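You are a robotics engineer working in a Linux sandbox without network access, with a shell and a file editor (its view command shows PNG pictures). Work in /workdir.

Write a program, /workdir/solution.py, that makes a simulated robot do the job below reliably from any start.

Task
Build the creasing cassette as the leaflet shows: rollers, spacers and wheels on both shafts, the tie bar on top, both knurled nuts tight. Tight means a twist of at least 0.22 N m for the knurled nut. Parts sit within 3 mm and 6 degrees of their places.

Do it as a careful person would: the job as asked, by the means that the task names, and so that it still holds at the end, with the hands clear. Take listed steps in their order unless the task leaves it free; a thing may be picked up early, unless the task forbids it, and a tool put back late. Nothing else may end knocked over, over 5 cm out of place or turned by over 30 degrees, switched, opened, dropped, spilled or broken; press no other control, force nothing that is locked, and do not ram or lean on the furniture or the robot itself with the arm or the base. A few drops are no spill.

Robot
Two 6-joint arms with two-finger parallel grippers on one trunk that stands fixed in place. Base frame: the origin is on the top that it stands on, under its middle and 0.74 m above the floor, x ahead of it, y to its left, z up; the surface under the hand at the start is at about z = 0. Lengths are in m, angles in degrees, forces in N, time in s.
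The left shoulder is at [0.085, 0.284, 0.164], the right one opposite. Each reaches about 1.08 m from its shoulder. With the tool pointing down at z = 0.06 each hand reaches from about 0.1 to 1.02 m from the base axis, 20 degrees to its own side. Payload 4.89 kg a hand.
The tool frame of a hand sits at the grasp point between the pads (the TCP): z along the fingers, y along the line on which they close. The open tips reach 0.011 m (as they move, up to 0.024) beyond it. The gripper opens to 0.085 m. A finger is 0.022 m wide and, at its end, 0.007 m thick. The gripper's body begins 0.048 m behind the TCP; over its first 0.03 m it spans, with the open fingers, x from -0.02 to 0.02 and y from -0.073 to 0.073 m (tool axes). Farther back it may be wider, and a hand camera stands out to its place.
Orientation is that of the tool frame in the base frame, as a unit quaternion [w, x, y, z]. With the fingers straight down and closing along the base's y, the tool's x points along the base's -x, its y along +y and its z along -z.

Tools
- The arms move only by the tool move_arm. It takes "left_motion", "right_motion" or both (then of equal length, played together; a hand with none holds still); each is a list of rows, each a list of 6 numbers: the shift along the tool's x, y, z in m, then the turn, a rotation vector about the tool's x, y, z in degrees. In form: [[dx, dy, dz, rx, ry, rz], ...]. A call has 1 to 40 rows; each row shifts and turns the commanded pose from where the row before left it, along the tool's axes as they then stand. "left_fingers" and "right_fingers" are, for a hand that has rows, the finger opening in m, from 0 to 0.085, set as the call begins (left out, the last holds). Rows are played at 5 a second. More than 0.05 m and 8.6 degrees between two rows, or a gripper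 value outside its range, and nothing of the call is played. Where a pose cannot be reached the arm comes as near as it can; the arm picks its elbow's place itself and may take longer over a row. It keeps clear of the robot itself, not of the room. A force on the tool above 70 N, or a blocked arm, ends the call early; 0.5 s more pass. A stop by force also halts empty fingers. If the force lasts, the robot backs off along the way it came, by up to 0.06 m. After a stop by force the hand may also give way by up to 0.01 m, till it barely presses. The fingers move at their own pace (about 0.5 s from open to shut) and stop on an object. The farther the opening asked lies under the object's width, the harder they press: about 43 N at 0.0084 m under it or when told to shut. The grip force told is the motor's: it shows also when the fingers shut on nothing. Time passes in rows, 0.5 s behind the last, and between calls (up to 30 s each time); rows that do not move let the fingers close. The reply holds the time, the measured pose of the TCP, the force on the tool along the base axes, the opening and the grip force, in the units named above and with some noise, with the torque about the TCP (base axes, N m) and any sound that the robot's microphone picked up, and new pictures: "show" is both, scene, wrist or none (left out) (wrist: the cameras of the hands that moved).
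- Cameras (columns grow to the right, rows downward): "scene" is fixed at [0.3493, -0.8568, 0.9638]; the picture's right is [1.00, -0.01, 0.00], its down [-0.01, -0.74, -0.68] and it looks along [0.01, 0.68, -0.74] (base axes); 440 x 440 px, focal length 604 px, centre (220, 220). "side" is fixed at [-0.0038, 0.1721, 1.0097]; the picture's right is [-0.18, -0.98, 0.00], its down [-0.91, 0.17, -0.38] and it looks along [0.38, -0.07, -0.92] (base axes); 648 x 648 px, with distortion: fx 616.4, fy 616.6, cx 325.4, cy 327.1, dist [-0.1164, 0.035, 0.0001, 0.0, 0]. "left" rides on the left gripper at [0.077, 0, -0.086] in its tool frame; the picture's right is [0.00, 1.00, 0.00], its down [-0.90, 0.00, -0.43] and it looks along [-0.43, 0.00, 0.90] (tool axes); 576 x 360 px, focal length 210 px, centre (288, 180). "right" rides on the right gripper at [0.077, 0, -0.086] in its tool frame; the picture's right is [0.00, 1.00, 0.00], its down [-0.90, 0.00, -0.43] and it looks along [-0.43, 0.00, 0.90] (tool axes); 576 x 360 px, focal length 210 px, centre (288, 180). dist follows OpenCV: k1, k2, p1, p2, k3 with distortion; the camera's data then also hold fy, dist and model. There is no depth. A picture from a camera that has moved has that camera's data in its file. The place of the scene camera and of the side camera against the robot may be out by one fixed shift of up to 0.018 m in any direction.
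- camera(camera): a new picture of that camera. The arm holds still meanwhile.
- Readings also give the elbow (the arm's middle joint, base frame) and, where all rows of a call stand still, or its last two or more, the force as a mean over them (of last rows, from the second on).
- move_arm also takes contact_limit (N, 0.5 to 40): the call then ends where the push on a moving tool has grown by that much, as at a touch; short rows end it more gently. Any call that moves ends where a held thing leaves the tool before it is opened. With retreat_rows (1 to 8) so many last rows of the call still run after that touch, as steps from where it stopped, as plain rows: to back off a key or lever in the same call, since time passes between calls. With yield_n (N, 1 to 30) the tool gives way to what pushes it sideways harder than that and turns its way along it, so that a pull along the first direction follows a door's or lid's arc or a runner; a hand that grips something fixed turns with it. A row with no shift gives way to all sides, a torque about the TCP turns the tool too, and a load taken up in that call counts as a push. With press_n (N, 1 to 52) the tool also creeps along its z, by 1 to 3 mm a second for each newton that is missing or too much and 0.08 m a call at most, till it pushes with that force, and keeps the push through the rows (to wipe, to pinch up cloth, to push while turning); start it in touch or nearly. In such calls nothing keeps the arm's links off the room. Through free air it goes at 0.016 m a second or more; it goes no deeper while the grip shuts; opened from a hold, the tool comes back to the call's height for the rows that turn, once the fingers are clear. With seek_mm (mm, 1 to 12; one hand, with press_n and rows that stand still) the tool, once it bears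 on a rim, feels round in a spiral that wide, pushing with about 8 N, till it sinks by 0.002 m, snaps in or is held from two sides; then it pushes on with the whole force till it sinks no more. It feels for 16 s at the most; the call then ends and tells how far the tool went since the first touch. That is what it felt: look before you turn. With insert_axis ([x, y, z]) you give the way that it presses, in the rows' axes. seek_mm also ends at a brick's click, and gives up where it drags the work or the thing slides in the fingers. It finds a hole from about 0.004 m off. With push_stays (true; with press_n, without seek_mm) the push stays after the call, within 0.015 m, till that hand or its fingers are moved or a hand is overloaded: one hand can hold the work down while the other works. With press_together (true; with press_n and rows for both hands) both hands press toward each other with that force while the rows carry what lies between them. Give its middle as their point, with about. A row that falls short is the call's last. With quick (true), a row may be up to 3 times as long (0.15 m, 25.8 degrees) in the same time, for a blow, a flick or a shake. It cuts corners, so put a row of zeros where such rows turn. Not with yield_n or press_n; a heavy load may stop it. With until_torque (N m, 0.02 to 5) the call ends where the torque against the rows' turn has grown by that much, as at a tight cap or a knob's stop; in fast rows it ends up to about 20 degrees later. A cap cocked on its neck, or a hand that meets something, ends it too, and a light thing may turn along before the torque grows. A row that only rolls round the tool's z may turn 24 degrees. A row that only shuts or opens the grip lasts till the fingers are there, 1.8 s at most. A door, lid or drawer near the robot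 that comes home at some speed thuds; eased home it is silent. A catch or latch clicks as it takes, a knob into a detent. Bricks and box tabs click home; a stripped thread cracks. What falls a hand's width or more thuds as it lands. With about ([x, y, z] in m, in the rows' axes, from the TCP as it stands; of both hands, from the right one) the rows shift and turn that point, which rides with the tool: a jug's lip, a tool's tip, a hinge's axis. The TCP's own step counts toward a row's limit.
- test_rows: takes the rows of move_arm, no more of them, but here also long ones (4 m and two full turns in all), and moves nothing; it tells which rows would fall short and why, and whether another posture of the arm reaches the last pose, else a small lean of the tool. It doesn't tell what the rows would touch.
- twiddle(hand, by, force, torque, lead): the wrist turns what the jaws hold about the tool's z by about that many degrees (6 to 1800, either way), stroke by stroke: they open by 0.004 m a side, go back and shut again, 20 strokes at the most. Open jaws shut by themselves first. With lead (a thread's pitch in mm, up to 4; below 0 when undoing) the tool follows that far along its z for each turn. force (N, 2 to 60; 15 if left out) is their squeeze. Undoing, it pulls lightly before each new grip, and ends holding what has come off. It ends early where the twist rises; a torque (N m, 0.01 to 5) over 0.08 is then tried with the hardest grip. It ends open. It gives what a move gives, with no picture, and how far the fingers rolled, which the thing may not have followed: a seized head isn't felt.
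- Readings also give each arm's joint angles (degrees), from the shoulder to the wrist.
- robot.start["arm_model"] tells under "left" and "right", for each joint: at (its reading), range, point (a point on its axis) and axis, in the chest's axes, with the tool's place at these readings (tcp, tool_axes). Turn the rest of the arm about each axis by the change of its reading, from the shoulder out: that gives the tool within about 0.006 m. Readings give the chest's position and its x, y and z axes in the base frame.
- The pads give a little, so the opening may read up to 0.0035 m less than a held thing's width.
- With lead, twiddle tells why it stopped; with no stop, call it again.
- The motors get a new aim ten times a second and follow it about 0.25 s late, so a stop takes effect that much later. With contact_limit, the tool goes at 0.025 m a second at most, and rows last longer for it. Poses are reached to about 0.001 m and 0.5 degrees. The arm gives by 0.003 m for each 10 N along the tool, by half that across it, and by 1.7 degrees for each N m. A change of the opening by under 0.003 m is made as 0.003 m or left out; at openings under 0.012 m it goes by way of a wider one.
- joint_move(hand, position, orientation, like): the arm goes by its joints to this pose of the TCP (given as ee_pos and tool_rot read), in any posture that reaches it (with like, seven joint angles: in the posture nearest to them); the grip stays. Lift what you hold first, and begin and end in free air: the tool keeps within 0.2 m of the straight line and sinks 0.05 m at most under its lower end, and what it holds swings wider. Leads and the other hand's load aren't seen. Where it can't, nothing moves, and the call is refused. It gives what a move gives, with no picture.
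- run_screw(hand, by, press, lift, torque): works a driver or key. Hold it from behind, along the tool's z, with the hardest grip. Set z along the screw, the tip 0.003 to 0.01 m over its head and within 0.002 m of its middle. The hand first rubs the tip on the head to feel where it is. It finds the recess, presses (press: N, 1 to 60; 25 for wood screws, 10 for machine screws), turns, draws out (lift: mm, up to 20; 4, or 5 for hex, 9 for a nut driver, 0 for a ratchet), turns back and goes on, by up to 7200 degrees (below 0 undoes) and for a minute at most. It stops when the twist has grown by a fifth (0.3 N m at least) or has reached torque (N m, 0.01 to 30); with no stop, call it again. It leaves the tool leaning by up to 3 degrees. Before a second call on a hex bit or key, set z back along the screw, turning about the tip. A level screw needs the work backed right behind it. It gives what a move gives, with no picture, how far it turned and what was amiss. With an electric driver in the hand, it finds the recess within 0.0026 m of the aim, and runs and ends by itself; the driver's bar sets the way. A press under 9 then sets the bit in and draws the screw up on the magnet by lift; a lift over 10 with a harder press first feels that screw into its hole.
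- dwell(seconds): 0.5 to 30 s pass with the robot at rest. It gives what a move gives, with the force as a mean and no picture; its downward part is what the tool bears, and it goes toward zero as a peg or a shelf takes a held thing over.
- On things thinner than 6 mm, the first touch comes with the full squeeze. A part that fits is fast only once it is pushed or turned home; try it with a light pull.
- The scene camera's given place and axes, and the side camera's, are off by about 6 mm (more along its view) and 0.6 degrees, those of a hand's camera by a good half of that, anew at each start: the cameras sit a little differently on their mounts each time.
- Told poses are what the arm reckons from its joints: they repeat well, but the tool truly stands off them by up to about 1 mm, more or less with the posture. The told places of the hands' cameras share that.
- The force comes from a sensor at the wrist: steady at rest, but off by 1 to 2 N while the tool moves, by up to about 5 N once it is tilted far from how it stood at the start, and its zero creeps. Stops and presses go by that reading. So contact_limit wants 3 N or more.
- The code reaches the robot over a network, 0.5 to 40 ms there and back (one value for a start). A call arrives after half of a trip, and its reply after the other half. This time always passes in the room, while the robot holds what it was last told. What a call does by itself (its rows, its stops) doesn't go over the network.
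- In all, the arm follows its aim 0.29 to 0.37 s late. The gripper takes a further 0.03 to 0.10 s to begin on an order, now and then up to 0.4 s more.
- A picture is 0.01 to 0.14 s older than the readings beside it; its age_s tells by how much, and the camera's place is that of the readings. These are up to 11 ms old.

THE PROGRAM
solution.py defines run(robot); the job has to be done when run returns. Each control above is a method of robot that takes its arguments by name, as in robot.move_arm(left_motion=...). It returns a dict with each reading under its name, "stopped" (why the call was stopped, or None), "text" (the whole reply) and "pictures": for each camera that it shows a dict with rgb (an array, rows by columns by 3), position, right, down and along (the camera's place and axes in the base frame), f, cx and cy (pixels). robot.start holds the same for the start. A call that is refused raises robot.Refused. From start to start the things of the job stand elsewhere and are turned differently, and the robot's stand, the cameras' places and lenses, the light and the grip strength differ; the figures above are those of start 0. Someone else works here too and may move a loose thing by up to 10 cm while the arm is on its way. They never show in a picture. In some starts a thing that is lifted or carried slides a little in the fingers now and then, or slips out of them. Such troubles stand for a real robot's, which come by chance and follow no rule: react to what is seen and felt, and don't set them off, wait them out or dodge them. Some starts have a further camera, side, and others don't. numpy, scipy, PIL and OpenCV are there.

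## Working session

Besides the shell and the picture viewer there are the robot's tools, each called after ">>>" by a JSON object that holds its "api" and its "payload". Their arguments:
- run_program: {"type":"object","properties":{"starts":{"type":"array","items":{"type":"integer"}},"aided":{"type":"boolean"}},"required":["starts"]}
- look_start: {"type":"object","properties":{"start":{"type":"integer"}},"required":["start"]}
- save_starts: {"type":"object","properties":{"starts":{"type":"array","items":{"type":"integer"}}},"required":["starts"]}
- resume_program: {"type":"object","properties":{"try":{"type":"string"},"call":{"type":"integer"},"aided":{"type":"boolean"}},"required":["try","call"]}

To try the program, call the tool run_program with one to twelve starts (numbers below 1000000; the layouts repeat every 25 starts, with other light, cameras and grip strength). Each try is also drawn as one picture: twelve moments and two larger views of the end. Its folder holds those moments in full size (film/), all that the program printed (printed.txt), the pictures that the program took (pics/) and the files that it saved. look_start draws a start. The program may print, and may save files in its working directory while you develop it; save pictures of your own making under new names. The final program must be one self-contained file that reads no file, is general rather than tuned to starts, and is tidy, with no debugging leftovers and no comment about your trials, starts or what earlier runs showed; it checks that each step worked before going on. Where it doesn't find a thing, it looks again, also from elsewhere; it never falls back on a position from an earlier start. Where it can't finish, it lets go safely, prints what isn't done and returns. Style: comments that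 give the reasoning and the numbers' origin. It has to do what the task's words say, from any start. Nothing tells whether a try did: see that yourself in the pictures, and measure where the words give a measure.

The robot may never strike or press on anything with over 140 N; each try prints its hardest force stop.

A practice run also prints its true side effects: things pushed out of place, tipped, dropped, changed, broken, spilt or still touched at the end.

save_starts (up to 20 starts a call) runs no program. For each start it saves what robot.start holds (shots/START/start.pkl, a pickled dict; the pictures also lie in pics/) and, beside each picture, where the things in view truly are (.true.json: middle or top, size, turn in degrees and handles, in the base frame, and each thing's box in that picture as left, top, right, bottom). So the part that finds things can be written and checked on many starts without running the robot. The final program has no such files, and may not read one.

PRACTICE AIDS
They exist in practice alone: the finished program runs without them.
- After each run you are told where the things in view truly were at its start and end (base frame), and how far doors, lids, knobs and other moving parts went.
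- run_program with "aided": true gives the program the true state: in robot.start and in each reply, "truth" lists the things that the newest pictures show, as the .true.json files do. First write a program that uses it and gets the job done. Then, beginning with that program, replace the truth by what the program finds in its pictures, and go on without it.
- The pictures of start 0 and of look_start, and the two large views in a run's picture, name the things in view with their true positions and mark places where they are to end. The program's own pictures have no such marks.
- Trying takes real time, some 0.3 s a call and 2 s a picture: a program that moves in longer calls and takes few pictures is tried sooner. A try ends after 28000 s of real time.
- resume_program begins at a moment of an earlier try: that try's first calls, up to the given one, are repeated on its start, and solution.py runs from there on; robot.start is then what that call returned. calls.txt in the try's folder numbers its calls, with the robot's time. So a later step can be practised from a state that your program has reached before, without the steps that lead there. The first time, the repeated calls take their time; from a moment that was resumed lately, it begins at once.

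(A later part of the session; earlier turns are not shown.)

>>> {"api": "run_program", "payload": {"starts": [2,3,4,5,6,8,9,11,14,15,19,21]}}

```text
start 2: the program ran to its end; ended at 1051 s after 318 calls; force stops 0; side effects: none; picture: runs/017_start2/film.png
truly, at the start (base frame, m): rubber pull roller middle [0.191, -0.263, 0.009], turned 98.0 degrees; long spacer middle [0.308, 0.367, 0.013], turned 172.0 degrees; ribbed creasing wheel middle [0.512, -0.185, 0.008], turned -96.0 degrees; short spacer middle [0.288, -0.154, 0.007], turned 154.0 degrees; grooved creasing wheel middle [0.273, 0.139, 0.008], turned 12.0 degrees; rubber pull roller middle [0.408, 0.24, 0.009], turned 90.0 degrees; rubber pull roller middle [0.416, -0.063, 0.009], turned 166.0 degrees; long spacer middle [0.189, -0.133, 0.013], turned 112.0 degrees; grooved creasing wheel middle [0.115, -0.165, 0.008], turned 176.0 degrees; short spacer middle [0.454, 0.158, 0.007], turned -110.0 degrees; ribbed creasing wheel middle [0.259, 0.032, 0.008], turned 138.0 degrees; rubber pull roller middle [0.088, 0.146, 0.009], turned 133.0 degrees; tie bar middle [0.407, 0.329, 0.005], turned 49.0 degrees; knurled nut middle [0.414, -0.187, 0.008], turned 147.0 degrees; knurled nut middle [0.47, -0.308, 0.008], turned 139.0 degrees; staple carton middle [0.65, -0.33, 0.023], turned -82.0 degrees
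truly, at the end (base frame, m): rubber pull roller middle [0.375, 0.061, 0.115], turned 142.0 degrees; long spacer middle [0.375, 0.061, 0.047], turned 105.0 degrees; ribbed creasing wheel middle [0.375, 0.061, 0.098], turned -40.0 degrees; short spacer middle [0.375, 0.118, 0.083], turned -165.0 degrees; grooved creasing wheel middle [0.375, 0.062, 0.068], turned -46.0 degrees; rubber pull roller middle [0.375, 0.118, 0.025], turned 30.0 degrees; rubber pull roller middle [0.375, 0.061, 0.025], turned -147.0 degrees; long spacer middle [0.375, 0.118, 0.047], turned 130.0 degrees; grooved creasing wheel middle [0.375, 0.119, 0.098], turned -156.0 degrees; short spacer middle [0.375, 0.061, 0.083], turned -50.0 degrees; ribbed creasing wheel middle [0.375, 0.118, 0.068], turned 122.0 degrees; rubber pull roller middle [0.375, 0.119, 0.115], turned 133.0 degrees; tie bar middle [0.375, 0.091, 0.13], turned -91.0 degrees; knurled nut middle [0.375, 0.061, 0.143], turned -164.0 degrees; knurled nut middle [0.375, 0.118, 0.143], turned -157.0 degrees; grease tin middle [0.35, -0.43, 0.028], turned -100.0 degrees
Trying again: stopped in row 6 (right hand): the held thing left the tool; the commanded pose is now the measured one
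calls 318 pics 63 real 987

start 3: the program ran to its end; ended at 94 s after 66 calls; force stops 0; side effects: none; picture: runs/017_start3/film.png
truly, at the start (base frame, m): rubber pull roller middle [0.085, -0.148, 0.009], turned -18.0 degrees; long spacer middle [0.259, 0.082, 0.013], turned 82.0 degrees; ribbed creasing wheel middle [0.411, -0.34, 0.008], turned -166.0 degrees; short spacer middle [0.483, -0.29, 0.007], turned 86.0 degrees; grooved creasing wheel middle [0.216, 0.268, 0.008], turned 103.0 degrees; rubber pull roller middle [0.586, 0.33, 0.009], turned 162.0 degrees; rubber pull roller middle [0.298, -0.144, 0.009], turned -78.0 degrees; long spacer middle [0.457, 0.096, 0.013], turned 151.0 degrees; grooved creasing wheel middle [0.211, -0.075, 0.008], turned -147.0 degrees; short spacer middle [0.346, 0.463, 0.007], turned 5.0 degrees; ribbed creasing wheel middle [0.228, 0.147, 0.008], turned -10.0 degrees; rubber pull roller middle [0.265, 0.416, 0.009], turned -137.0 degrees; tie bar middle [0.373, 0.277, 0.005], turned -46.0 degrees; knurled nut middle [0.364, -0.105, 0.008], turned -172.0 degrees; knurled nut middle [0.121, -0.311, 0.008], turned -95.0 degrees; leaflet middle [0.605, 0.05, 0.133], turned -86.0 degrees
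truly, at the end (base frame, m): rubber pull roller middle [0.085, -0.148, 0.009], turned -18.0 degrees; long spacer middle [0.259, 0.082, 0.013], turned 82.0 degrees; ribbed creasing wheel middle [0.411, -0.34, 0.008], turned -166.0 degrees; short spacer middle [0.483, -0.29, 0.007], turned 86.0 degrees; grooved creasing wheel middle [0.216, 0.268, 0.008], turned 103.0 degrees; rubber pull roller middle [0.586, 0.33, 0.009], turned 162.0 degrees; rubber pull roller middle [0.298, -0.144, 0.009], turned -78.0 degrees; long spacer middle [0.457, 0.096, 0.013], turned 151.0 degrees; grooved creasing wheel middle [0.211, -0.075, 0.008], turned -147.0 degrees; short spacer middle [0.346, 0.463, 0.007], turned 5.0 degrees; ribbed creasing wheel middle [0.228, 0.147, 0.008], turned -10.0 degrees; rubber pull roller middle [0.265, 0.416, 0.009], turned -137.0 degrees; tie bar middle [0.373, 0.277, 0.005], turned -46.0 degrees; knurled nut middle [0.364, -0.105, 0.008], turned -172.0 degrees; knurled nut middle [0.121, -0.311, 0.008], turned -95.0 degrees; grease tin middle [0.35, -0.43, 0.028], turned -100.0 degrees
Stopped, as the base plate is nowhere in sight. Not done: survey of the bench, rubber pull roller on the left shaft, rubber pull roller on the right shaft, long spacer on the left shaft, long spacer on the right shaft, ribbed creasing wheel on the left shaft, grooved creasing wheel on the right shaft, short spacer on the left shaft, short spacer on the right shaft, grooved creasing wheel on the left shaft, ribbed creasing wheel on the right shaft, rubber pull roller on the left shaft, rubber pull roller on the right shaft, tie bar, left nut, right nut, check of both nuts
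calls 66 pics 18 real 86

start 4: the program ran to its end; ended at 993 s after 306 calls; force stops 0; side effects: none; picture: runs/017_start4/film.png
truly, at the start (base frame, m): rubber pull roller middle [0.236, -0.25, 0.009], turned 2.0 degrees; long spacer middle [0.285, 0.154, 0.013], turned -2.0 degrees; ribbed creasing wheel middle [0.534, -0.289, 0.008], turned -91.0 degrees; short spacer middle [0.273, 0.007, 0.007], turned -158.0 degrees; grooved creasing wheel middle [0.465, 0.179, 0.008], turned -111.0 degrees; rubber pull roller middle [0.407, 0.333, 0.009], turned 54.0 degrees; rubber pull roller middle [0.473, 0.048, 0.009], turned 6.0 degrees; long spacer middle [0.083, -0.205, 0.013], turned -3.0 degrees; grooved creasing wheel middle [0.239, -0.169, 0.008], turned -95.0 degrees; short spacer middle [0.113, 0.094, 0.007], turned 83.0 degrees; ribbed creasing wheel middle [0.154, 0.283, 0.008], turned 80.0 degrees; rubber pull roller middle [0.309, 0.332, 0.009], turned 159.0 degrees; tie bar middle [0.21, 0.079, 0.005], turned -18.0 degrees; knurled nut middle [0.343, -0.141, 0.008], turned 89.0 degrees; knurled nut middle [0.295, -0.054, 0.008], turned 67.0 degrees; leaflet middle [0.628, 0.078, 0.133], turned -91.0 degrees
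truly, at the end (base frame, m): rubber pull roller middle [0.375, 0.062, 0.115], turned 47.0 degrees; long spacer middle [0.375, 0.118, 0.047], turned -48.0 degrees; ribbed creasing wheel middle [0.375, 0.119, 0.068], turned -17.0 degrees; short spacer middle [0.375, 0.118, 0.083], turned -137.0 degrees; grooved creasing wheel middle [0.375, 0.119, 0.098], turned -45.0 degrees; rubber pull roller middle [0.375, 0.119, 0.025], turned -21.0 degrees; rubber pull roller middle [0.375, 0.119, 0.115], turned 96.0 degrees; long spacer middle [0.375, 0.061, 0.047], turned -14.0 degrees; grooved creasing wheel middle [0.375, 0.061, 0.068], turned -68.0 degrees; short spacer middle [0.375, 0.062, 0.083], turned 46.0 degrees; ribbed creasing wheel middle [0.375, 0.062, 0.098], turned 45.0 degrees; rubber pull roller middle [0.375, 0.062, 0.025], turned 83.0 degrees; tie bar middle [0.376, 0.091, 0.13], turned -90.0 degrees; knurled nut middle [0.375, 0.118, 0.143], turned 134.0 degrees; knurled nut middle [0.295, -0.054, 0.008], turned 67.0 degrees; grease tin middle [0.35, -0.43, 0.028], turned -100.0 degrees
Stopped, as a nut doesn't come tight. Not done: left nut, right nut, check of both nuts
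calls 306 pics 59 real 996

start 5: the program ran to its end; ended at 1043 s after 321 calls; force stops 0; side effects: none; picture: runs/017_start5/film.png
truly, at the start (base frame, m): rubber pull roller middle [0.289, -0.054, 0.009], turned -58.0 degrees; long spacer middle [0.245, 0.375, 0.013], turned -127.0 degrees; ribbed creasing wheel middle [0.162, -0.111, 0.008], turned -164.0 degrees; short spacer middle [0.482, 0.233, 0.007], turned 36.0 degrees; grooved creasing wheel middle [0.168, 0.046, 0.008], turned -4.0 degrees; rubber pull roller middle [0.267, 0.075, 0.009], turned 140.0 degrees; rubber pull roller middle [0.466, -0.137, 0.009], turned -112.0 degrees; long spacer middle [0.255, -0.276, 0.013], turned -6.0 degrees; grooved creasing wheel middle [0.327, -0.235, 0.008], turned 143.0 degrees; short spacer middle [0.464, 0.378, 0.007], turned -36.0 degrees; ribbed creasing wheel middle [0.256, 0.227, 0.008], turned -167.0 degrees; rubber pull roller middle [0.384, 0.424, 0.009], turned -112.0 degrees; tie bar middle [0.392, 0.263, 0.005], turned -75.0 degrees; knurled nut middle [0.316, -0.328, 0.008], turned -54.0 degrees; knurled nut middle [0.55, -0.225, 0.008], turned 5.0 degrees; leaflet middle [0.624, 0.09, 0.133], turned -90.0 degrees
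truly, at the end (base frame, m): rubber pull roller middle [0.375, 0.119, 0.025], turned -31.0 degrees; long spacer middle [0.375, 0.118, 0.047], turned 166.0 degrees; ribbed creasing wheel middle [0.375, 0.119, 0.068], turned -153.0 degrees; short spacer middle [0.375, 0.061, 0.083], turned -46.0 degrees; grooved creasing wheel middle [0.375, 0.062, 0.068], turned -14.0 degrees; rubber pull roller middle [0.375, 0.061, 0.025], turned 67.0 degrees; rubber pull roller middle [0.375, 0.061, 0.115], turned -53.0 degrees; long spacer middle [0.375, 0.061, 0.047], turned 46.0 degrees; grooved creasing wheel middle [0.375, 0.119, 0.098], turned -159.0 degrees; short spacer middle [0.375, 0.119, 0.083], turned -129.0 degrees; ribbed creasing wheel middle [0.375, 0.061, 0.098], turned 147.0 degrees; rubber pull roller middle [0.375, 0.119, 0.115], turned 157.0 degrees; tie bar middle [0.376, 0.089, 0.13], turned -90.0 degrees; knurled nut middle [0.375, 0.118, 0.143], turned 7.0 degrees; knurled nut middle [0.375, 0.061, 0.143], turned 67.0 degrees; wax tin middle [0.49, -0.43, 0.028], turned -89.0 degrees
Trying again: the jaws missed the long spacer
calls 321 pics 62 real 1029

start 6: the program ran to its end; ended at 724 s after 387 calls; force stops 0; side effects: none; picture: runs/017_start6/film.png
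truly, at the start (base frame, m): rubber pull roller middle [0.39, -0.204, 0.009], turned -51.0 degrees; long spacer middle [0.295, 0.212, 0.013], turned -85.0 degrees; ribbed creasing wheel middle [0.293, -0.188, 0.008], turned -179.0 degrees; short spacer middle [0.484, 0.058, 0.007], turned 96.0 degrees; grooved creasing wheel middle [0.272, -0.046, 0.008], turned -30.0 degrees; rubber pull roller middle [0.213, 0.298, 0.009], turned 137.0 degrees; rubber pull roller middle [0.179, 0.097, 0.009], turned 34.0 degrees; long spacer middle [0.1, 0.107, 0.013], turned -157.0 degrees; grooved creasing wheel middle [0.432, -0.043, 0.008], turned 95.0 degrees; short spacer middle [0.401, 0.236, 0.007], turned -58.0 degrees; ribbed creasing wheel middle [0.272, 0.422, 0.008], turned -127.0 degrees; rubber pull roller middle [0.444, 0.44, 0.009], turned 21.0 degrees; tie bar middle [0.427, 0.344, 0.005], turned -136.0 degrees; knurled nut middle [0.573, -0.164, 0.008], turned 178.0 degrees; knurled nut middle [0.453, -0.282, 0.008], turned -13.0 degrees; leaflet middle [0.624, 0.09, 0.133], turned -90.0 degrees
truly, at the end (base frame, m): rubber pull roller middle [0.375, 0.118, 0.025], turned 10.0 degrees; long spacer middle [0.375, 0.118, 0.047], turned -138.0 degrees; ribbed creasing wheel middle [0.375, 0.118, 0.068], turned -137.0 degrees; short spacer middle [0.375, 0.062, 0.083], turned -172.0 degrees; grooved creasing wheel middle [0.375, 0.062, 0.068], turned 1.0 degrees; rubber pull roller middle [0.375, 0.118, 0.115], turned 93.0 degrees; rubber pull roller middle [0.375, 0.061, 0.025], turned 4.0 degrees; long spacer middle [0.375, 0.062, 0.047], turned -161.0 degrees; grooved creasing wheel middle [0.375, 0.118, 0.098], turned 173.0 degrees; short spacer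 middle [0.375, 0.118, 0.083], turned -132.0 degrees; ribbed creasing wheel middle [0.375, 0.061, 0.098], turned 137.0 degrees; rubber pull roller middle [0.46, 0.369, 0.019], turned -8.0 degrees; tie bar middle [0.427, 0.344, 0.005], turned -136.0 degrees; knurled nut middle [0.573, -0.164, 0.008], turned 178.0 degrees; knurled nut middle [0.453, -0.282, 0.008], turned -13.0 degrees; grease tin middle [0.35, -0.43, 0.028], turned -100.0 degrees
Trying again: stopped in row 10 (left hand): the held thing left the tool; the commanded pose is now the measured one
Trying again: the rubber pull roller isn't where it was
Trying again: the rubber pull roller isn't where it was
Trying again: the rubber pull roller isn't where it was
Trying again: the rubber pull roller isn't where it was
Trying again: the rubber pull roller isn't where it was
Trying again: the rubber pull roller isn't where it was
Trying again: the rubber pull roller isn't where it was
Trying again: the rubber pull roller isn't where it was
Trying again: the rubber pull roller isn't where it was
Stopped, as a step failed again and again. Not done: rubber pull roller on the right shaft, tie bar, left nut, right nut, check of both nuts
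calls 387 pics 95 real 754

start 8: the program ran to its end; ended at 957 s after 345 calls; force stops 0; side effects: none; picture: runs/017_start8/film.png
truly, at the start (base frame, m): rubber pull roller middle [0.189, -0.294, 0.009], turned -136.0 degrees; long spacer middle [0.186, 0.308, 0.013], turned -26.0 degrees; ribbed creasing wheel middle [0.328, -0.18, 0.008], turned -45.0 degrees; short spacer middle [0.611, -0.149, 0.007], turned 180.0 degrees; grooved creasing wheel middle [0.077, 0.299, 0.008], turned -131.0 degrees; rubber pull roller middle [0.241, -0.002, 0.009], turned -5.0 degrees; rubber pull roller middle [0.281, 0.166, 0.009], turned -92.0 degrees; long spacer middle [0.242, -0.203, 0.013], turned 0.0 degrees; grooved creasing wheel middle [0.429, -0.067, 0.008], turned -127.0 degrees; short spacer middle [0.267, 0.296, 0.007], turned 35.0 degrees; ribbed creasing wheel middle [0.174, 0.169, 0.008], turned -87.0 degrees; rubber pull roller middle [0.413, 0.249, 0.009], turned -76.0 degrees; tie bar middle [0.573, 0.406, 0.005], turned -142.0 degrees; knurled nut middle [0.364, -0.341, 0.008], turned 88.0 degrees; knurled nut middle [0.338, -0.102, 0.008], turned -33.0 degrees; leaflet middle [0.608, 0.119, 0.133], turned -86.0 degrees
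truly, at the end (base frame, m): rubber pull roller middle [0.375, 0.061, 0.115], turned -92.0 degrees; long spacer middle [0.375, 0.061, 0.047], turned -85.0 degrees; ribbed creasing wheel middle [0.375, 0.119, 0.068], turned 0.0 degrees; short spacer middle [0.375, 0.119, 0.083], turned -166.0 degrees; grooved creasing wheel middle [0.375, 0.119, 0.098], turned -134.0 degrees; rubber pull roller middle [0.375, 0.062, 0.025], turned 24.0 degrees; rubber pull roller middle [0.375, 0.118, 0.115], turned -137.0 degrees; long spacer middle [0.375, 0.118, 0.047], turned 45.0 degrees; grooved creasing wheel middle [0.375, 0.062, 0.068], turned -78.0 degrees; short spacer middle [0.375, 0.062, 0.083], turned -27.0 degrees; ribbed creasing wheel middle [0.375, 0.061, 0.098], turned -123.0 degrees; rubber pull roller middle [0.375, 0.119, 0.025], turned -135.0 degrees; tie bar middle [0.374, 0.091, 0.13], turned 90.0 degrees; knurled nut middle [0.375, 0.061, 0.143], turned 121.0 degrees; knurled nut middle [0.375, 0.118, 0.143], turned 0.0 degrees; wax tin middle [0.49, -0.43, 0.028], turned -88.0 degrees
calls 345 pics 63 real 939

start 9: the program ran to its end; ended at 971 s after 325 calls; force stops 0; side effects: none; picture: runs/017_start9/film.png
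truly, at the start (base frame, m): rubber pull roller middle [0.127, -0.115, 0.009], turned -84.0 degrees; long spacer middle [0.264, 0.504, 0.013], turned 20.0 degrees; ribbed creasing wheel middle [0.476, -0.22, 0.008], turned -136.0 degrees; short spacer middle [0.195, -0.087, 0.007], turned 55.0 degrees; grooved creasing wheel middle [0.306, -0.059, 0.008], turned -27.0 degrees; rubber pull roller middle [0.222, 0.42, 0.009], turned 41.0 degrees; rubber pull roller middle [0.206, -0.255, 0.009], turned -101.0 degrees; long spacer middle [0.481, 0.132, 0.013], turned 123.0 degrees; grooved creasing wheel middle [0.084, -0.203, 0.008], turned 152.0 degrees; short spacer middle [0.398, 0.36, 0.007], turned 165.0 degrees; ribbed creasing wheel middle [0.457, 0.502, 0.008], turned -54.0 degrees; rubber pull roller middle [0.32, 0.316, 0.009], turned -51.0 degrees; tie bar middle [0.282, 0.171, 0.005], turned 68.0 degrees; knurled nut middle [0.447, 0.231, 0.008], turned 66.0 degrees; knurled nut middle [0.448, 0.021, 0.008], turned 151.0 degrees; leaflet middle [0.623, 0.091, 0.133], turned -91.0 degrees
truly, at the end (base frame, m): rubber pull roller middle [0.375, 0.118, 0.025], turned -72.0 degrees; long spacer middle [0.375, 0.061, 0.047], turned -78.0 degrees; ribbed creasing wheel middle [0.375, 0.061, 0.098], turned -77.0 degrees; short spacer middle [0.375, 0.062, 0.083], turned 71.0 degrees; grooved creasing wheel middle [0.375, 0.061, 0.068], turned 4.0 degrees; rubber pull roller middle [0.375, 0.061, 0.115], turned -49.0 degrees; rubber pull roller middle [0.375, 0.119, 0.115], turned -56.0 degrees; long spacer middle [0.375, 0.118, 0.047], turned -140.0 degrees; grooved creasing wheel middle [0.375, 0.118, 0.098], turned 151.0 degrees; short spacer middle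 [0.375, 0.118, 0.083], turned 90.0 degrees; ribbed creasing wheel middle [0.375, 0.118, 0.068], turned -163.0 degrees; rubber pull roller middle [0.375, 0.061, 0.025], turned -62.0 degrees; tie bar middle [0.376, 0.091, 0.13], turned 90.0 degrees; knurled nut middle [0.375, 0.118, 0.143], turned 5.0 degrees; knurled nut middle [0.448, 0.021, 0.008], turned 151.0 degrees; wax tin middle [0.49, -0.43, 0.028], turned -89.0 degrees
Trying again: the jaws missed the rubber pull roller
Stopped, as a nut doesn't come tight. Not done: left nut, right nut, check of both nuts
calls 325 pics 64 real 982

start 11: the program ran to its end; ended at 1074 s after 367 calls; force stops 0; side effects: none; picture: runs/017_start11/film.png
truly, at the start (base frame, m): rubber pull roller middle [0.401, -0.048, 0.009], turned 91.0 degrees; long spacer middle [0.266, 0.288, 0.013], turned 2.0 degrees; ribbed creasing wheel middle [0.448, -0.161, 0.008], turned 10.0 degrees; short spacer middle [0.219, -0.235, 0.007], turned 17.0 degrees; grooved creasing wheel middle [0.173, 0.152, 0.008], turned -86.0 degrees; rubber pull roller middle [0.462, 0.451, 0.009], turned -32.0 degrees; rubber pull roller middle [0.206, 0.049, 0.009], turned 69.0 degrees; long spacer middle [0.462, 0.177, 0.013], turned 81.0 degrees; grooved creasing wheel middle [0.262, -0.349, 0.008], turned 86.0 degrees; short spacer middle [0.22, 0.384, 0.007], turned 42.0 degrees; ribbed creasing wheel middle [0.338, 0.249, 0.008], turned -43.0 degrees; rubber pull roller middle [0.3, 0.383, 0.009], turned 98.0 degrees; tie bar middle [0.018, 0.253, 0.005], turned 60.0 degrees; knurled nut middle [0.398, -0.3, 0.008], turned 6.0 degrees; knurled nut middle [0.493, 0.014, 0.008], turned -158.0 degrees; chalk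 tub middle [0.63, 0.57, 0.038], turned -79.0 degrees
truly, at the end (base frame, m): rubber pull roller middle [0.375, 0.118, 0.115], turned 106.0 degrees; long spacer middle [0.375, 0.061, 0.047], turned -59.0 degrees; ribbed creasing wheel middle [0.375, 0.118, 0.068], turned 78.0 degrees; short spacer middle [0.375, 0.119, 0.083], turned 61.0 degrees; grooved creasing wheel middle [0.375, 0.061, 0.068], turned -116.0 degrees; rubber pull roller middle [0.375, 0.118, 0.025], turned -121.0 degrees; rubber pull roller middle [0.375, 0.062, 0.025], turned 48.0 degrees; long spacer middle [0.375, 0.118, 0.047], turned 164.0 degrees; grooved creasing wheel middle [0.375, 0.119, 0.098], turned 143.0 degrees; short spacer middle [0.375, 0.061, 0.083], turned -36.0 degrees; ribbed creasing wheel middle [0.375, 0.062, 0.098], turned -104.0 degrees; rubber pull roller middle [0.375, 0.062, 0.115], turned 22.0 degrees; tie bar middle [0.376, 0.091, 0.13], turned 90.0 degrees; knurled nut middle [0.375, 0.118, 0.143], turned 66.0 degrees; knurled nut middle [0.375, 0.061, 0.143], turned -35.0 degrees; grease tin middle [0.35, -0.43, 0.028], turned -100.0 degrees
Trying again: stopped in row 15 (left hand): the arm was blocked (forearm on something outside); the commanded pose is now the measured one
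calls 367 pics 65 real 1035

start 14: the program ran to its end; ended at 931 s after 322 calls; force stops 0; side effects: none; picture: runs/017_start14/film.png
truly, at the start (base frame, m): rubber pull roller middle [0.139, -0.243, 0.009], turned -98.0 degrees; long spacer middle [0.319, 0.464, 0.013], turned -142.0 degrees; ribbed creasing wheel middle [0.362, -0.252, 0.008], turned 101.0 degrees; short spacer middle [0.302, 0.215, 0.007], turned -48.0 degrees; grooved creasing wheel middle [0.045, 0.255, 0.008], turned 106.0 degrees; rubber pull roller middle [0.237, 0.352, 0.009], turned 175.0 degrees; rubber pull roller middle [0.574, -0.226, 0.009], turned 122.0 degrees; long spacer middle [0.295, -0.057, 0.013], turned -68.0 degrees; grooved creasing wheel middle [0.141, 0.068, 0.008], turned -134.0 degrees; short spacer middle [0.527, 0.433, 0.007], turned -48.0 degrees; ribbed creasing wheel middle [0.467, 0.055, 0.008], turned 165.0 degrees; rubber pull roller middle [0.412, 0.259, 0.009], turned 171.0 degrees; tie bar middle [0.198, 0.184, 0.005], turned 63.0 degrees; knurled nut middle [0.219, -0.116, 0.008], turned 140.0 degrees; knurled nut middle [0.24, 0.087, 0.008], turned 98.0 degrees; leaflet middle [0.632, 0.068, 0.133], turned -90.0 degrees
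truly, at the end (base frame, m): rubber pull roller middle [0.375, 0.118, 0.115], turned -68.0 degrees; long spacer middle [0.375, 0.061, 0.047], turned 102.0 degrees; ribbed creasing wheel middle [0.375, 0.118, 0.068], turned 166.0 degrees; short spacer middle [0.375, 0.061, 0.083], turned -95.0 degrees; grooved creasing wheel middle [0.375, 0.118, 0.098], turned 105.0 degrees; rubber pull roller middle [0.375, 0.061, 0.115], turned 103.0 degrees; rubber pull roller middle [0.375, 0.061, 0.025], turned 134.0 degrees; long spacer middle [0.375, 0.118, 0.047], turned -48.0 degrees; grooved creasing wheel middle [0.375, 0.061, 0.068], turned -150.0 degrees; short spacer middle [0.375, 0.118, 0.083], turned -135.0 degrees; ribbed creasing wheel middle [0.375, 0.061, 0.098], turned -109.0 degrees; rubber pull roller middle [0.375, 0.118, 0.025], turned 112.0 degrees; tie bar middle [0.376, 0.089, 0.13], turned 90.0 degrees; knurled nut middle [0.375, 0.061, 0.143], turned 156.0 degrees; knurled nut middle [0.375, 0.118, 0.143], turned 54.0 degrees; wax tin middle [0.49, -0.43, 0.028], turned -89.0 degrees
Trying again: stopped in row 6 (left hand): the arm was blocked (forearm on something outside); the commanded pose is now the measured one
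calls 322 pics 61 real 892

start 15: the program ran to its end; ended at 1146 s after 320 calls; force stops 0; side effects: none; picture: runs/017_start15/film.png
truly, at the start (base frame, m): rubber pull roller middle [0.096, -0.125, 0.009], turned 32.0 degrees; long spacer middle [0.273, 0.307, 0.013], turned -125.0 degrees; ribbed creasing wheel middle [0.394, -0.223, 0.008], turned 12.0 degrees; short spacer middle [0.237, 0.176, 0.007], turned 131.0 degrees; grooved creasing wheel middle [0.318, 0.225, 0.008], turned 56.0 degrees; rubber pull roller middle [0.463, 0.507, 0.009], turned -164.0 degrees; rubber pull roller middle [0.118, -0.032, 0.009], turned 41.0 degrees; long spacer middle [0.219, -0.069, 0.013], turned 36.0 degrees; grooved creasing wheel middle [0.257, 0.046, 0.008], turned 34.0 degrees; short spacer middle [0.453, 0.251, 0.007], turned 110.0 degrees; ribbed creasing wheel middle [0.447, 0.386, 0.008], turned 150.0 degrees; rubber pull roller middle [0.32, 0.512, 0.009], turned -134.0 degrees; tie bar middle [0.197, 0.367, 0.005], turned -114.0 degrees; knurled nut middle [0.451, 0.032, 0.008], turned -16.0 degrees; knurled nut middle [0.333, -0.126, 0.008], turned 159.0 degrees; leaflet middle [0.618, 0.038, 0.133], turned -91.0 degrees
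truly, at the end (base frame, m): rubber pull roller middle [0.375, 0.119, 0.115], turned 30.0 degrees; long spacer middle [0.375, 0.061, 0.047], turned 170.0 degrees; ribbed creasing wheel middle [0.375, 0.118, 0.068], turned 77.0 degrees; short spacer middle [0.375, 0.062, 0.083], turned 102.0 degrees; grooved creasing wheel middle [0.375, 0.119, 0.098], turned -12.0 degrees; rubber pull roller middle [0.375, 0.118, 0.025], turned 91.0 degrees; rubber pull roller middle [0.375, 0.061, 0.025], turned 54.0 degrees; long spacer middle [0.375, 0.118, 0.047], turned 73.0 degrees; grooved creasing wheel middle [0.375, 0.062, 0.068], turned 38.0 degrees; short spacer middle [0.375, 0.119, 0.083], turned 51.0 degrees; ribbed creasing wheel middle [0.375, 0.062, 0.098], turned 54.0 degrees; rubber pull roller middle [0.375, 0.062, 0.115], turned 120.0 degrees; tie bar middle [0.376, 0.09, 0.13], turned -90.0 degrees; knurled nut middle [0.375, 0.061, 0.143], turned -102.0 degrees; knurled nut middle [0.375, 0.118, 0.143], turned -169.0 degrees; wax tin middle [0.49, -0.43, 0.028], turned -89.0 degrees
calls 320 pics 60 real 1139

start 19: the program ran to its end; ended at 1065 s after 354 calls; force stops 0; side effects: none; picture: runs/017_start19/film.png
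truly, at the start (base frame, m): rubber pull roller middle [0.382, -0.258, 0.009], turned -102.0 degrees; long spacer middle [0.246, 0.022, 0.013], turned -91.0 degrees; ribbed creasing wheel middle [0.381, -0.136, 0.008], turned 82.0 degrees; short spacer middle [0.31, -0.216, 0.007], turned 0.0 degrees; grooved creasing wheel middle [0.148, 0.128, 0.008], turned 63.0 degrees; rubber pull roller middle [0.173, 0.001, 0.009], turned -5.0 degrees; rubber pull roller middle [0.337, -0.056, 0.009], turned -170.0 degrees; long spacer middle [0.282, 0.07, 0.013], turned -100.0 degrees; grooved creasing wheel middle [0.206, -0.18, 0.008], turned 137.0 degrees; short spacer middle [0.225, 0.304, 0.007], turned -98.0 degrees; ribbed creasing wheel middle [0.282, 0.376, 0.008], turned 125.0 degrees; rubber pull roller middle [0.276, 0.163, 0.009], turned -48.0 degrees; tie bar middle [0.126, 0.248, 0.005], turned 177.0 degrees; knurled nut middle [0.554, -0.215, 0.008], turned 82.0 degrees; knurled nut middle [0.458, 0.116, 0.008], turned 104.0 degrees; leaflet middle [0.626, 0.142, 0.133], turned -91.0 degrees
truly, at the end (base frame, m): rubber pull roller middle [0.375, 0.061, 0.025], turned -48.0 degrees; long spacer middle [0.375, 0.118, 0.047], turned -96.0 degrees; ribbed creasing wheel middle [0.375, 0.119, 0.068], turned 134.0 degrees; short spacer middle [0.375, 0.119, 0.083], turned 47.0 degrees; grooved creasing wheel middle [0.375, 0.061, 0.068], turned 44.0 degrees; rubber pull roller middle [0.375, 0.118, 0.025], turned 12.0 degrees; rubber pull roller middle [0.375, 0.118, 0.115], turned -141.0 degrees; long spacer middle [0.375, 0.061, 0.047], turned 162.0 degrees; grooved creasing wheel middle [0.375, 0.119, 0.098], turned -161.0 degrees; short spacer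 middle [0.375, 0.062, 0.083], turned -164.0 degrees; ribbed creasing wheel middle [0.375, 0.062, 0.098], turned 47.0 degrees; rubber pull roller middle [0.375, 0.062, 0.115], turned -93.0 degrees; tie bar middle [0.374, 0.091, 0.13], turned 90.0 degrees; knurled nut middle [0.375, 0.118, 0.143], turned 127.0 degrees; knurled nut middle [0.375, 0.061, 0.143], turned 166.0 degrees; wax tin middle [0.49, -0.43, 0.028], turned -88.0 degrees
Trying again: the jaws missed the short spacer
Trying again: stopped in row 12 (right hand): the held thing left the tool; the commanded pose is now the measured one
calls 354 pics 66 real 1001

start 21: the program ran to its end; ended at 1448 s after 331 calls; force stops 0; side effects: none; picture: runs/017_start21/film.png
truly, at the start (base frame, m): rubber pull roller middle [0.19, -0.282, 0.009], turned 25.0 degrees; long spacer middle [0.211, 0.098, 0.013], turned -9.0 degrees; ribbed creasing wheel middle [0.222, -0.184, 0.008], turned 117.0 degrees; short spacer middle [0.423, -0.068, 0.007], turned 159.0 degrees; grooved creasing wheel middle [0.309, 0.368, 0.008], turned 69.0 degrees; rubber pull roller middle [0.349, 0.249, 0.009], turned 72.0 degrees; rubber pull roller middle [0.246, -0.013, 0.009], turned -39.0 degrees; long spacer middle [0.33, -0.264, 0.013], turned 177.0 degrees; grooved creasing wheel middle [0.465, 0.012, 0.008], turned 43.0 degrees; short spacer middle [0.433, 0.407, 0.007], turned 135.0 degrees; ribbed creasing wheel middle [0.467, 0.209, 0.008], turned 114.0 degrees; rubber pull roller middle [0.177, 0.366, 0.009], turned -142.0 degrees; tie bar middle [0.203, 0.189, 0.005], turned 87.0 degrees; knurled nut middle [0.294, 0.139, 0.008], turned -117.0 degrees; knurled nut middle [0.451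, -0.193, 0.008], turned 121.0 degrees; chalk tub middle [0.63, 0.57, 0.038], turned -79.0 degrees
truly, at the end (base frame, m): rubber pull roller middle [0.375, 0.118, 0.115], turned 75.0 degrees; long spacer middle [0.375, 0.118, 0.047], turned -51.0 degrees; ribbed creasing wheel middle [0.375, 0.062, 0.098], turned 137.0 degrees; short spacer middle [0.375, 0.062, 0.083], turned -162.0 degrees; grooved creasing wheel middle [0.375, 0.061, 0.068], turned -13.0 degrees; rubber pull roller middle [0.375, 0.061, 0.025], turned 14.0 degrees; rubber pull roller middle [0.375, 0.118, 0.025], turned -12.0 degrees; long spacer middle [0.375, 0.061, 0.047], turned -133.0 degrees; grooved creasing wheel middle [0.375, 0.118, 0.098], turned -25.0 degrees; short spacer middle [0.375, 0.118, 0.083], turned 43.0 degrees; ribbed creasing wheel middle [0.375, 0.118, 0.068], turned 52.0 degrees; rubber pull roller middle [0.375, 0.062, 0.115], turned 157.0 degrees; tie bar middle [0.374, 0.09, 0.13], turned 90.0 degrees; knurled nut middle [0.375, 0.061, 0.143], turned 171.0 degrees; knurled nut middle [0.375, 0.118, 0.143], turned 166.0 degrees; wax tin middle [0.49, -0.43, 0.028], turned -89.0 degrees
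calls 331 pics 60 real 1361
```

```bash
cd /workdir/runs
for s in 4 9 21; do echo == $s; grep -E 'tighten|feel_on .*nut' 017_start$s/trace.txt | cut -c1-260; done; for s in 2 5 8 11 14 15 19; do echo == $s $(grep -m1 'take/set_fingers' 017_start$s/trace.txt | sed 's/.*gap//'); grep -E 'tighten' 017_start$s/trace.txt | sed -E "s/.*, 0.35\] t ([0-9.]+) \[.*, ([0-9.]+)\] F.*gap [0-9.]+ [0-9.]+ (.{0,12}).*rolled: ([0-9.]+).*/\2 \4 \3/" | tr '\n' '|'; echo; done; for s in 11 14; do grep -B6 -A3 'forearm' 017_start$s/trace.txt | cut -c1-240 | head -10; done
```

```text
== 4
   >> feel_on right knurled nut on plate [ 0.0281 -0.0012  0.1427]
296 screw/tighten ['right', 1800, 1.5, 0.35] t 688.0 [0.3749, 0.1192, 0.1678] F [-0.2, -0.5, -0.1] gap 0.0423 0.1  ['fingers rolled: 1090.0'] 
297 screw/tighten ['right', np.float64(1609.7185), 1.5, 0.35] t 749.3 [0.3751, 0.1191, 0.1647] F [-0.3, -0.5, -0.4] gap 0.0423 0.0  ['fingers rolled: 900.0'] 
298 screw/tighten ['right', np.float64(867.1731), 1.5, 0.35] t 810.9 [0.3741, 0.1195, 0.1633] F [-0.4, -0.3, -0.2] gap 0.043 0.2  ['fingers rolled: 720.0'] 
299 screw/tighten ['right', np.float64(531.0065), 1.5, 0.35] t 847.1 [0.3751, 0.1187, 0.1634] F [-0.3, -0.3, 0.2] gap 0.0444 0.0 it turns too hard, or the strokes slip, at about 0.33 N m ['fingers rolled: 239.0'] 
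300 screw/tighten ['right', np.float64(551.3203), 1.5, 0.35] t 891.1 [0.3748, 0.1189, 0.1625] F [-0.5, -0.8, 0.3] gap 0.0441 0.1  ['fingers rolled: 551.0'] 
301 screw/tighten ['right', 360.0, 1.5, 0.35] t 933.0 [0.3748, 0.1191, 0.1621] F [-0.2, -0.7, 0.2] gap 0.0441 0.1  ['fingers rolled: 360.0'] 
302 screw/tighten ['right', 360.0, 1.5, 0.35] t 955.1 [0.3754, 0.1185, 0.161] F [-0.2, -0.5, 0.1] gap 0.0444 0.0  ['fingers rolled: 360.0'] 
303 screw/tighten/move [2] t 956.1 [0.3755, 0.1186, 0.1619] F [-0.4, -0.7, 0.1] gap 0.0444 0.1   {"right joints allow a turn about the tool's z of": [100.0, -240.0]}
304 screw/tighten ['right', 360.0, 1.5, 0.35] t 987.2 [0.3755, 0.1185, 0.1614] F [-0.4, -0.8, -0.3] gap 0.0444 0.0  ['fingers rolled: 360.0'] 
== 9
   >> feel_on left knurled nut on plate [ 0.0293 -0.0003  0.1391]
313 screw/tighten ['left', np.float64(1464.867), 1.5, 0.35] t 682.2 [0.375, 0.1185, 0.1651] F [-0.6, -0.1, -0.5] gap 0.0425 0.1  ['fingers rolled: 980.0'] 
314 screw/tighten ['left', np.float64(937.1598), 1.5, 0.35] t 743.9 [0.3746, 0.1179, 0.1611] F [-0.7, -0.3, -1.1] gap 0.0425 0.0  ['fingers rolled: 900.0'] 
315 screw/tighten/move [2] t 745.0 [0.3746, 0.1177, 0.1632] F [-1.1, 0.1, -1.2] gap 0.0425 0.3   {"left joints allow a turn about the tool's z of": [20.0, -320.0]}
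316 screw/tighten ['left', 360.0, 1.5, 0.35] t 773.4 [0.3754, 0.1186, 0.1617] F [-1.4, -0.1, -0.5] gap 0.0432 0.0  ['fingers rolled: 360.0'] 
317 screw/tighten ['left', 360.0, 1.5, 0.35] t 812.8 [0.3753, 0.1186, 0.1604] F [-0.9, 0.0, -0.3] gap 0.0445 0.1  ['fingers rolled: 360.0'] 
318 screw/tighten/move [2] t 813.9 [0.3753, 0.1184, 0.1623] F [-0.5, 0.4, -0.1] gap 0.0445 0.1   {"left joints allow a turn about the tool's z of": [20.0, -320.0]}
319 screw/tighten ['left', 360.0, 1.5, 0.35] t 844.7 [0.375, 0.1184, 0.1614] F [-0.8, -0.1, -0.4] gap 0.0445 0.1  ['fingers rolled: 360.0'] 
320 screw/tighten/move [2] t 845.8 [0.375, 0.1185, 0.1624] F [-1.0, 0.0, -0.6] gap 0.0445 0.1   {"left joints allow a turn about the tool's z of": [20.0, -320.0]}
321 screw/tighten ['left', 360.0, 1.5, 0.35] t 886.0 [0.3755, 0.1185, 0.1621] F [-0.5, 0.2, -0.4] gap 0.0445 0.1  ['fingers rolled: 360.0'] 
322 screw/tighten ['left', 360.0, 1.5, 0.35] t 926.9 [0.3749, 0.1195, 0.1613] F [-1.2, -0.1, -0.5] gap 0.0445 0.1  ['fingers rolled: 360.0'] 
323 screw/tighten/move [2] t 928.0 [0.3748, 0.1194, 0.1622] F [-1.3, -0.2, 0.0] gap 0.0445 0.1   {"left joints allow a turn about the tool's z of": [20.0, -320.0]}
324 screw/tighten ['left', 360.0, 1.5, 0.35] t 965.6 [0.3752, 0.1179, 0.1616] F [-1.4, 0.4, -0.5] gap 0.0439 0.1 it turns too hard, or the strokes slip, at about 0.28 N m ['fingers rolled: 264.0'] 
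== 21
   >> feel_on right knurled nut on plate [ 0.0284 -0.0001  0.1427]
277 screw/tighten ['right', 1800, 1.5, 0.35] t 618.7 [0.3743, 0.118, 0.1656] F [0.2, 0.3, 0.3] gap 0.0441 0.1  ['fingers rolled: 1090.0'] 
278 screw/tighten ['right', np.float64(1177.0704), 1.5, 0.35] t 680.1 [0.3749, 0.1182, 0.1614] F [-0.4, 0.1, 0.5] gap 0.0441 0.0  ['fingers rolled: 900.0'] 
279 screw/tighten ['right', 360.0, 1.5, 0.35] t 719.2 [0.3754, 0.118, 0.1607] F [-0.7, 0.1, 0.2] gap 0.0441 0.2  ['fingers rolled: 360.0'] 
280 screw/tighten/move [2] t 720.2 [0.3757, 0.1181, 0.1627] F [-0.3, 0.1, -0.4] gap 0.0441 0.1   {"right joints allow a turn about the tool's z of": [80.0, -260.0]}
281 screw/tighten ['right', 360.0, 1.5, 0.35] t 748.2 [0.3741, 0.1182, 0.1617] F [-0.3, 0.0, 0.0] gap 0.0437 0.1 the twist at the wrist rose to the torque asked for ['fingers rolled: 188.0'] 
   >> feel_on left knurled nut on plate [-0.0284 -0.0005  0.1422]
295 screw/tighten ['left', 1800, 1.5, 0.35] t 838.1 [0.3741, 0.061, 0.1656] F [1.1, 0.3, -0.5] gap 0.0437 0.0  ['fingers rolled: 990.0'] 
296 screw/tighten ['left', np.float64(1032.4718), 1.5, 0.35] t 899.2 [0.3748, 0.0613, 0.1623] F [0.9, 0.3, -0.6] gap 0.0425 0.0  ['fingers rolled: 900.0'] 
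297 screw/tighten ['left', 360.0, 1.5, 0.35] t 927.7 [0.3749, 0.0611, 0.1609] F [0.1, 0.2, -0.6] gap 0.0433 0.1  ['fingers rolled: 360.0'] 
298 screw/tighten/move [2] t 928.7 [0.3748, 0.061, 0.1628] F [0.4, 0.1, -0.4] gap 0.0433 0.1   {"left joints allow a turn about the tool's z of": [20.0, -320.0]}
299 screw/tighten ['left', 360.0, 1.5, 0.35] t 959.4 [0.3745, 0.0609, 0.1622] F [0.5, 0.8, -0.3] gap 0.0441 0.0  ['fingers rolled: 360.0'] 
300 screw/tighten ['left', 360.0, 1.5, 0.35] t 1007.8 [0.3746, 0.0616, 0.161] F [0.5, 0.5, -0.6] gap 0.0437 0.1 the twist at the wrist rose to the torque asked for ['fingers rolled: 260.0'] 
306 check_nuts/tighten ['right', 360.0, 1.5, 0.35] t 1071.4 [0.375, 0.1183, 0.1608] F [-0.6, -0.2, 0.1] gap 0.0429 0.1  ['fingers rolled: 360.0'] 
307 check_nuts/tighten/move [2] t 1072.4 [0.375, 0.1184, 0.1619] F [-0.2, 0.2, -0.1] gap 0.0429 0.0   {"right joints allow a turn about the tool's z of": [310.0, -30.0]}
308 check_nuts/tighten ['right', 360.0, 1.5, 0.35] t 1095.7 [0.3752, 0.1181, 0.1611] F [-0.4, 0.0, 0.2] gap 0.0429 0.1  ['fingers rolled: 360.0'] 
309 check_nuts/tighten/move [2] t 1096.8 [0.3752, 0.1182, 0.1621] F [-0.5, 0.3, 0.1] gap 0.0429 0.0   {"right joints allow a turn about the tool's z of": [130.0, -210.0]}
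310 check_nuts/tighten ['right', 360.0, 1.5, 0.35] t 1145.3 [0.3756, 0.1186, 0.1613] F [-0.1, -0.1, 0.3] gap 0.0429 0.0  ['fingers rolled: 360.0'] 
311 check_nuts/tighten ['right', 360.0, 1.5, 0.35] t 1175.4 [0.3748, 0.1184, 0.1603] F [-0.6, -0.1, -0.3] gap 0.0429 0.0  ['fingers rolled: 360.0'] 
312 check_nuts/tighten/move [2] t 1176.4 [0.3748, 0.1185, 0.1623] F [-0.9, -0.1, 0.5] gap 0.0429 0.0   {"right joints allow a turn about the tool's z of": [70.0, -270.0]}
313 check_nuts/tighten ['right', 360.0, 1.5, 0.35] t 1206.4 [0.3755, 0.1181, 0.1619] F [0.4, 0.3, 0.3] gap 0.0433 0.0  ['fingers rolled: 360.0'] 
314 check_nuts/tighten ['right', 360.0, 1.5, 0.35] t 1238.3 [0.3742, 0.1192, 0.1609] F [-0.1, 0.3, 0.0] gap 0.0433 0.1  ['fingers rolled: 360.0'] 
315 check_nuts/tighten/move [2] t 1239.3 [0.3744, 0.1191, 0.1621] F [-0.3, 0.0, -0.1] gap 0.0433 0.2   {"right joints allow a turn about the tool's z of": [80.0, -270.0]}
316 check_nuts/tighten ['right', 360.0, 1.5, 0.35] t 1278.7 [0.3749, 0.1184, 0.1612] F [0.4, 0.2, 0.0] gap 0.0441 0.1  ['fingers rolled: 360.0'] 
317 check_nuts/tighten ['right', 360.0, 1.5, 0.35] t 1314.5 [0.3749, 0.1183, 0.161] F [-0.4, -0.4, -0.1] gap 0.0441 0.1 the twist at the wrist rose to the torque asked for ['fingers rolled: 163.0'] 
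324 check_nuts/tighten/move [2] t 1329.0 [0.3748, 0.062, 0.1626] F [1.4, 0.8, 0.2] gap 0.0437 0.2   {"left joints allow a turn about the tool's z of": [300.0, -40.0]}
325 check_nuts/tighten ['left', 360.0, 1.5, 0.35] t 1351.7 [0.3749, 0.0609, 0.1624] F [1.1, -0.4, 0.0] gap 0.0425 0.0  ['fingers rolled: 360.0'] 
326 check_nuts/tighten ['left', 360.0, 1.5, 0.35] t 1394.4 [0.3748, 0.0608, 0.1606] F [1.4, 0.9, 0.1] gap 0.0425 0.0  ['fingers rolled: 360.0'] 
327 check_nuts/tighten/move [2] t 1395.5 [0.3749, 0.0606, 0.1627] F [1.1, 0.2, 0.0] gap 0.0425 0.1   {"left joints allow a turn about the tool's z of": [120.0, -220.0]}
328 check_nuts/tighten ['left', 360.0, 1.5, 0.35] t 1442.6 [0.3751, 0.0611, 0.1611] F [1.4, 0.2, 0.3] gap 0.0425 0.1 the twist at the wrist rose to the torque asked for ['fingers rolled: 287.0'] 
== 2 0.0528 24.7 {"left joints allow a turn about the tool's z of": [150.0, -190.0]}
0.1664 1090.0  ['fingers |0.1646 900.0  ['fingers |0.1637 246.0 the twist at|0.1677 1100.0  ['fingers |0.1642 900.0  ['fingers |0.1635 146.0 the twist at|0.1637 266.0 the twist at|0.1624 375.0 the twist at|
== 5 0.0528 26.1 {"right joints allow a turn about the tool's z of": [190.0, -150.0]}
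0.167 1090.0  ['fingers |0.1628 900.0  ['fingers |0.1616 131.0 the twist at|0.1664 1100.0  ['fingers |0.1638 900.0  ['fingers |0.1625 298.0 the twist at|314 check_nuts/tighten/move [2] t 947.7 [0.3753, 0.1186, 0.1637] F [-0.1, -0.2, -0.2] gap 0.0455 0.0   {"right joints allow a turn about the tool's z of": [90.0, -250.0]}|0.1628 152.0 the twist at|0.1618 155.0 the twist at|
== 8 0.0512 35.4 {"left joints allow a turn about the tool's z of": [150.0, -200.0]}
0.1669 1090.0  ['fingers |0.1651 900.0  ['fingers |0.1643 129.0 the twist at|0.1666 1100.0  ['fingers |0.1634 900.0  ['fingers |0.1623 130.0 the twist at|0.1638 1.0 the twist at|341 check_nuts/tighten/move [2] t 939.3 [0.3753, 0.0615, 0.1628] F [0.5, -0.6, 0.7] gap 0.0452 0.0   {"right joints allow a turn about the tool's z of": [80.0, -260.0]}|0.1628 0.0 the twist at|
== 11 0.0529 33.7 {"left joints allow a turn about the tool's z of": [150.0, -190.0]}
0.1658 1090.0  ['fingers |0.1624 910.0  ['fingers |0.162 126.0 the twist at|0.1659 1100.0  ['fingers |0.1633 900.0  ['fingers |0.1625 126.0 the twist at|0.1629 0.0 the twist at|0.163 0.0 the twist at|
== 14 0.0525 30.4 {"left joints allow a turn about the tool's z of": [150.0, -200.0]}
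0.1668 990.0  ['fingers |0.1626 900.0  ['fingers |0.161 281.0 the twist at|0.168 1100.0  ['fingers |0.165 900.0  ['fingers |0.1641 130.0 the twist at|311 check_nuts/tighten/move [2] t 888.1 [0.3746, 0.1186, 0.1621] F [0.1, -0.5, -0.2] gap 0.0452 0.1   {"left joints allow a turn about the tool's z of": [150.0, -190.0], 'hardest press of base, trunk or arm so far': '44 N', 'stops so far': 1}|0.1621 1.0 the twist at|0.1645 0.0 the twist at|
== 15 0.0529 22.4 {"left joints allow a turn about the tool's z of": [160.0, -190.0]}
0.1668 1090.0  ['fingers |0.1628 900.0  ['fingers |0.1614 480.0  ['fingers |0.1614 16.0 the twist at|0.1648 1100.0  ['fingers |0.1622 888.0  ['fingers |0.1613 227.0 the twist at|0.1616 8.0 the twist at|316 check_nuts/tighten/move [2] t 1054.5 [0.3749, 0.0617, 0.1623] F [-0.9, 0.1, 0.9] gap 0.0457 0.0   {"right joints allow a turn about the tool's z of": [160.0, -180.0]}|0.1619 360.0  ['fingers |0.1609 299.0 the twist at|
== 19 0.052 27.8 {"right joints allow a turn about the tool's z of": [190.0, -150.0]}
0.1673 1090.0  ['fingers |0.1643 900.0  ['fingers |0.1638 130.0 the twist at|0.1671 990.0  ['fingers |0.163 900.0  ['fingers |0.1623 360.0  ['fingers |0.1621 0.0 the twist at|0.165 0.0 the twist at|0.162 212.0 the twist at|
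   >> feel_on left rubber pull roller on plate [-0.0283 -0.0005  0.106 ]
287 stack/let_go/set_fingers [3, 0.069] t 596.6 [0.3749, 0.0609, 0.1296] F [-0.3, -0.8, -0.2] gap 0.0697 0.0   {"left joints allow a turn about the tool's z of": [110.0, -230.0]}
288 stack/move [3, 0.085] t 597.9 [0.3746, 0.061, 0.1902] F [0.0, -0.6, -0.7] gap 0.0853 0.1   {"left joints allow a turn about the tool's z of": [110.0, -230.0]}
289 PIC 56 left stack/view
## Done: rubber pull roller on the right shaft
   >> plan tie bar left [0.0187 0.2526 0.    ] turn 180 tilt 25 along 0 clear 0.1183
291 fetch/take/travel/move [17, 0.046] t 603.0 [0.0069, 0.209, 0.213] F [-0.1, -0.7, -0.5] gap 0.0464 0.1 stopped in row 15 (left hand): the arm was blocked (forearm on something outside)  {"left joints allow a turn about the tool's z of": 
## Trying again: stopped in row 15 (left hand): the arm was blocked (forearm on something outside); the commanded pose is now the measured one
   >> plan tie bar left [0.0187 0.2526 0.    ] turn 180 tilt 35 along 0 clear 0.1192
293 fetch/take/travel/move [11, 0.046] t 606.1 [-0.0016, 0.2177, 0.0876] F [-0.1, -1.3, -0.4] gap 0.0464 0.0   {"left joints allow a turn about the tool's z of": [150.0, -200.0], 'stops so far': 1}
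172 fetch/take/travel/move [17, 0.069] t 337.0 [0.0457, 0.2265, 0.0859] F [0.2, 1.7, 2.1] gap 0.0686 0.0   {"left joints allow a turn about the tool's z of": [150.0, -190.0]}
173 PIC 40 left stack/fetch/take/view
174 stack/fetch/take/move [2] t 338.6 [0.0457, 0.2505, 0.0604] F [-0.1, 1.3, 1.3] gap 0.0686 0.0   {"left joints allow a turn about the tool's z of": [150.0, -200.0]}
175 stack/fetch/take/move [2, 8.0] t 340.8 [0.0452, 0.2518, 0.0262] F [-0.4, 2.1, 2.5] gap 0.0686 0.0   {"left joints allow a turn about the tool's z of": [150.0, -200.0]}
176 stack/fetch/take/set_fingers [3, 0.043] t 342.2 [0.0451, 0.2518, 0.0262] F [-0.3, 1.6, 1.6] gap 0.0512 30.7   {"left joints allow a turn about the tool's z of": [150.0, -200.0]}
   >> take seat [-0.0085  0.      0.0249]
178 fetch/set_down/travel/move [16] t 344.8 [0.0449, 0.2381, 0.1846] F [0.3, 2.3, -1.2] gap 0.0512 30.4 stopped in row 6 (left hand): the arm was blocked (forearm on something outside)  {"left joints allow a turn about the tool's z of": [15
## Trying again: stopped in row 6 (left hand): the arm was blocked (forearm on something outside); the commanded pose is now the measured one
179 recover/move [2] t 345.8 [0.045, 0.2383, 0.2205] F [-0.4, 1.7, -1.1] gap 0.0512 30.3   {"left joints allow a turn about the tool's z of": [150.0, -190.0], 'hardest press of base, trunk or arm so far': '44 N', 'stops so far': 1}
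181 recover/set_down/travel/move [12] t 348.9 [0.1743, 0.0231, 0.0601] F [-0.4, 0.6, -0.3] gap 0.0512 31.1   {"left joints allow a turn about the tool's z of": [160.0, -180.0], 'hardest press of base, trunk or arm so far': '44 N', 'stops so
```

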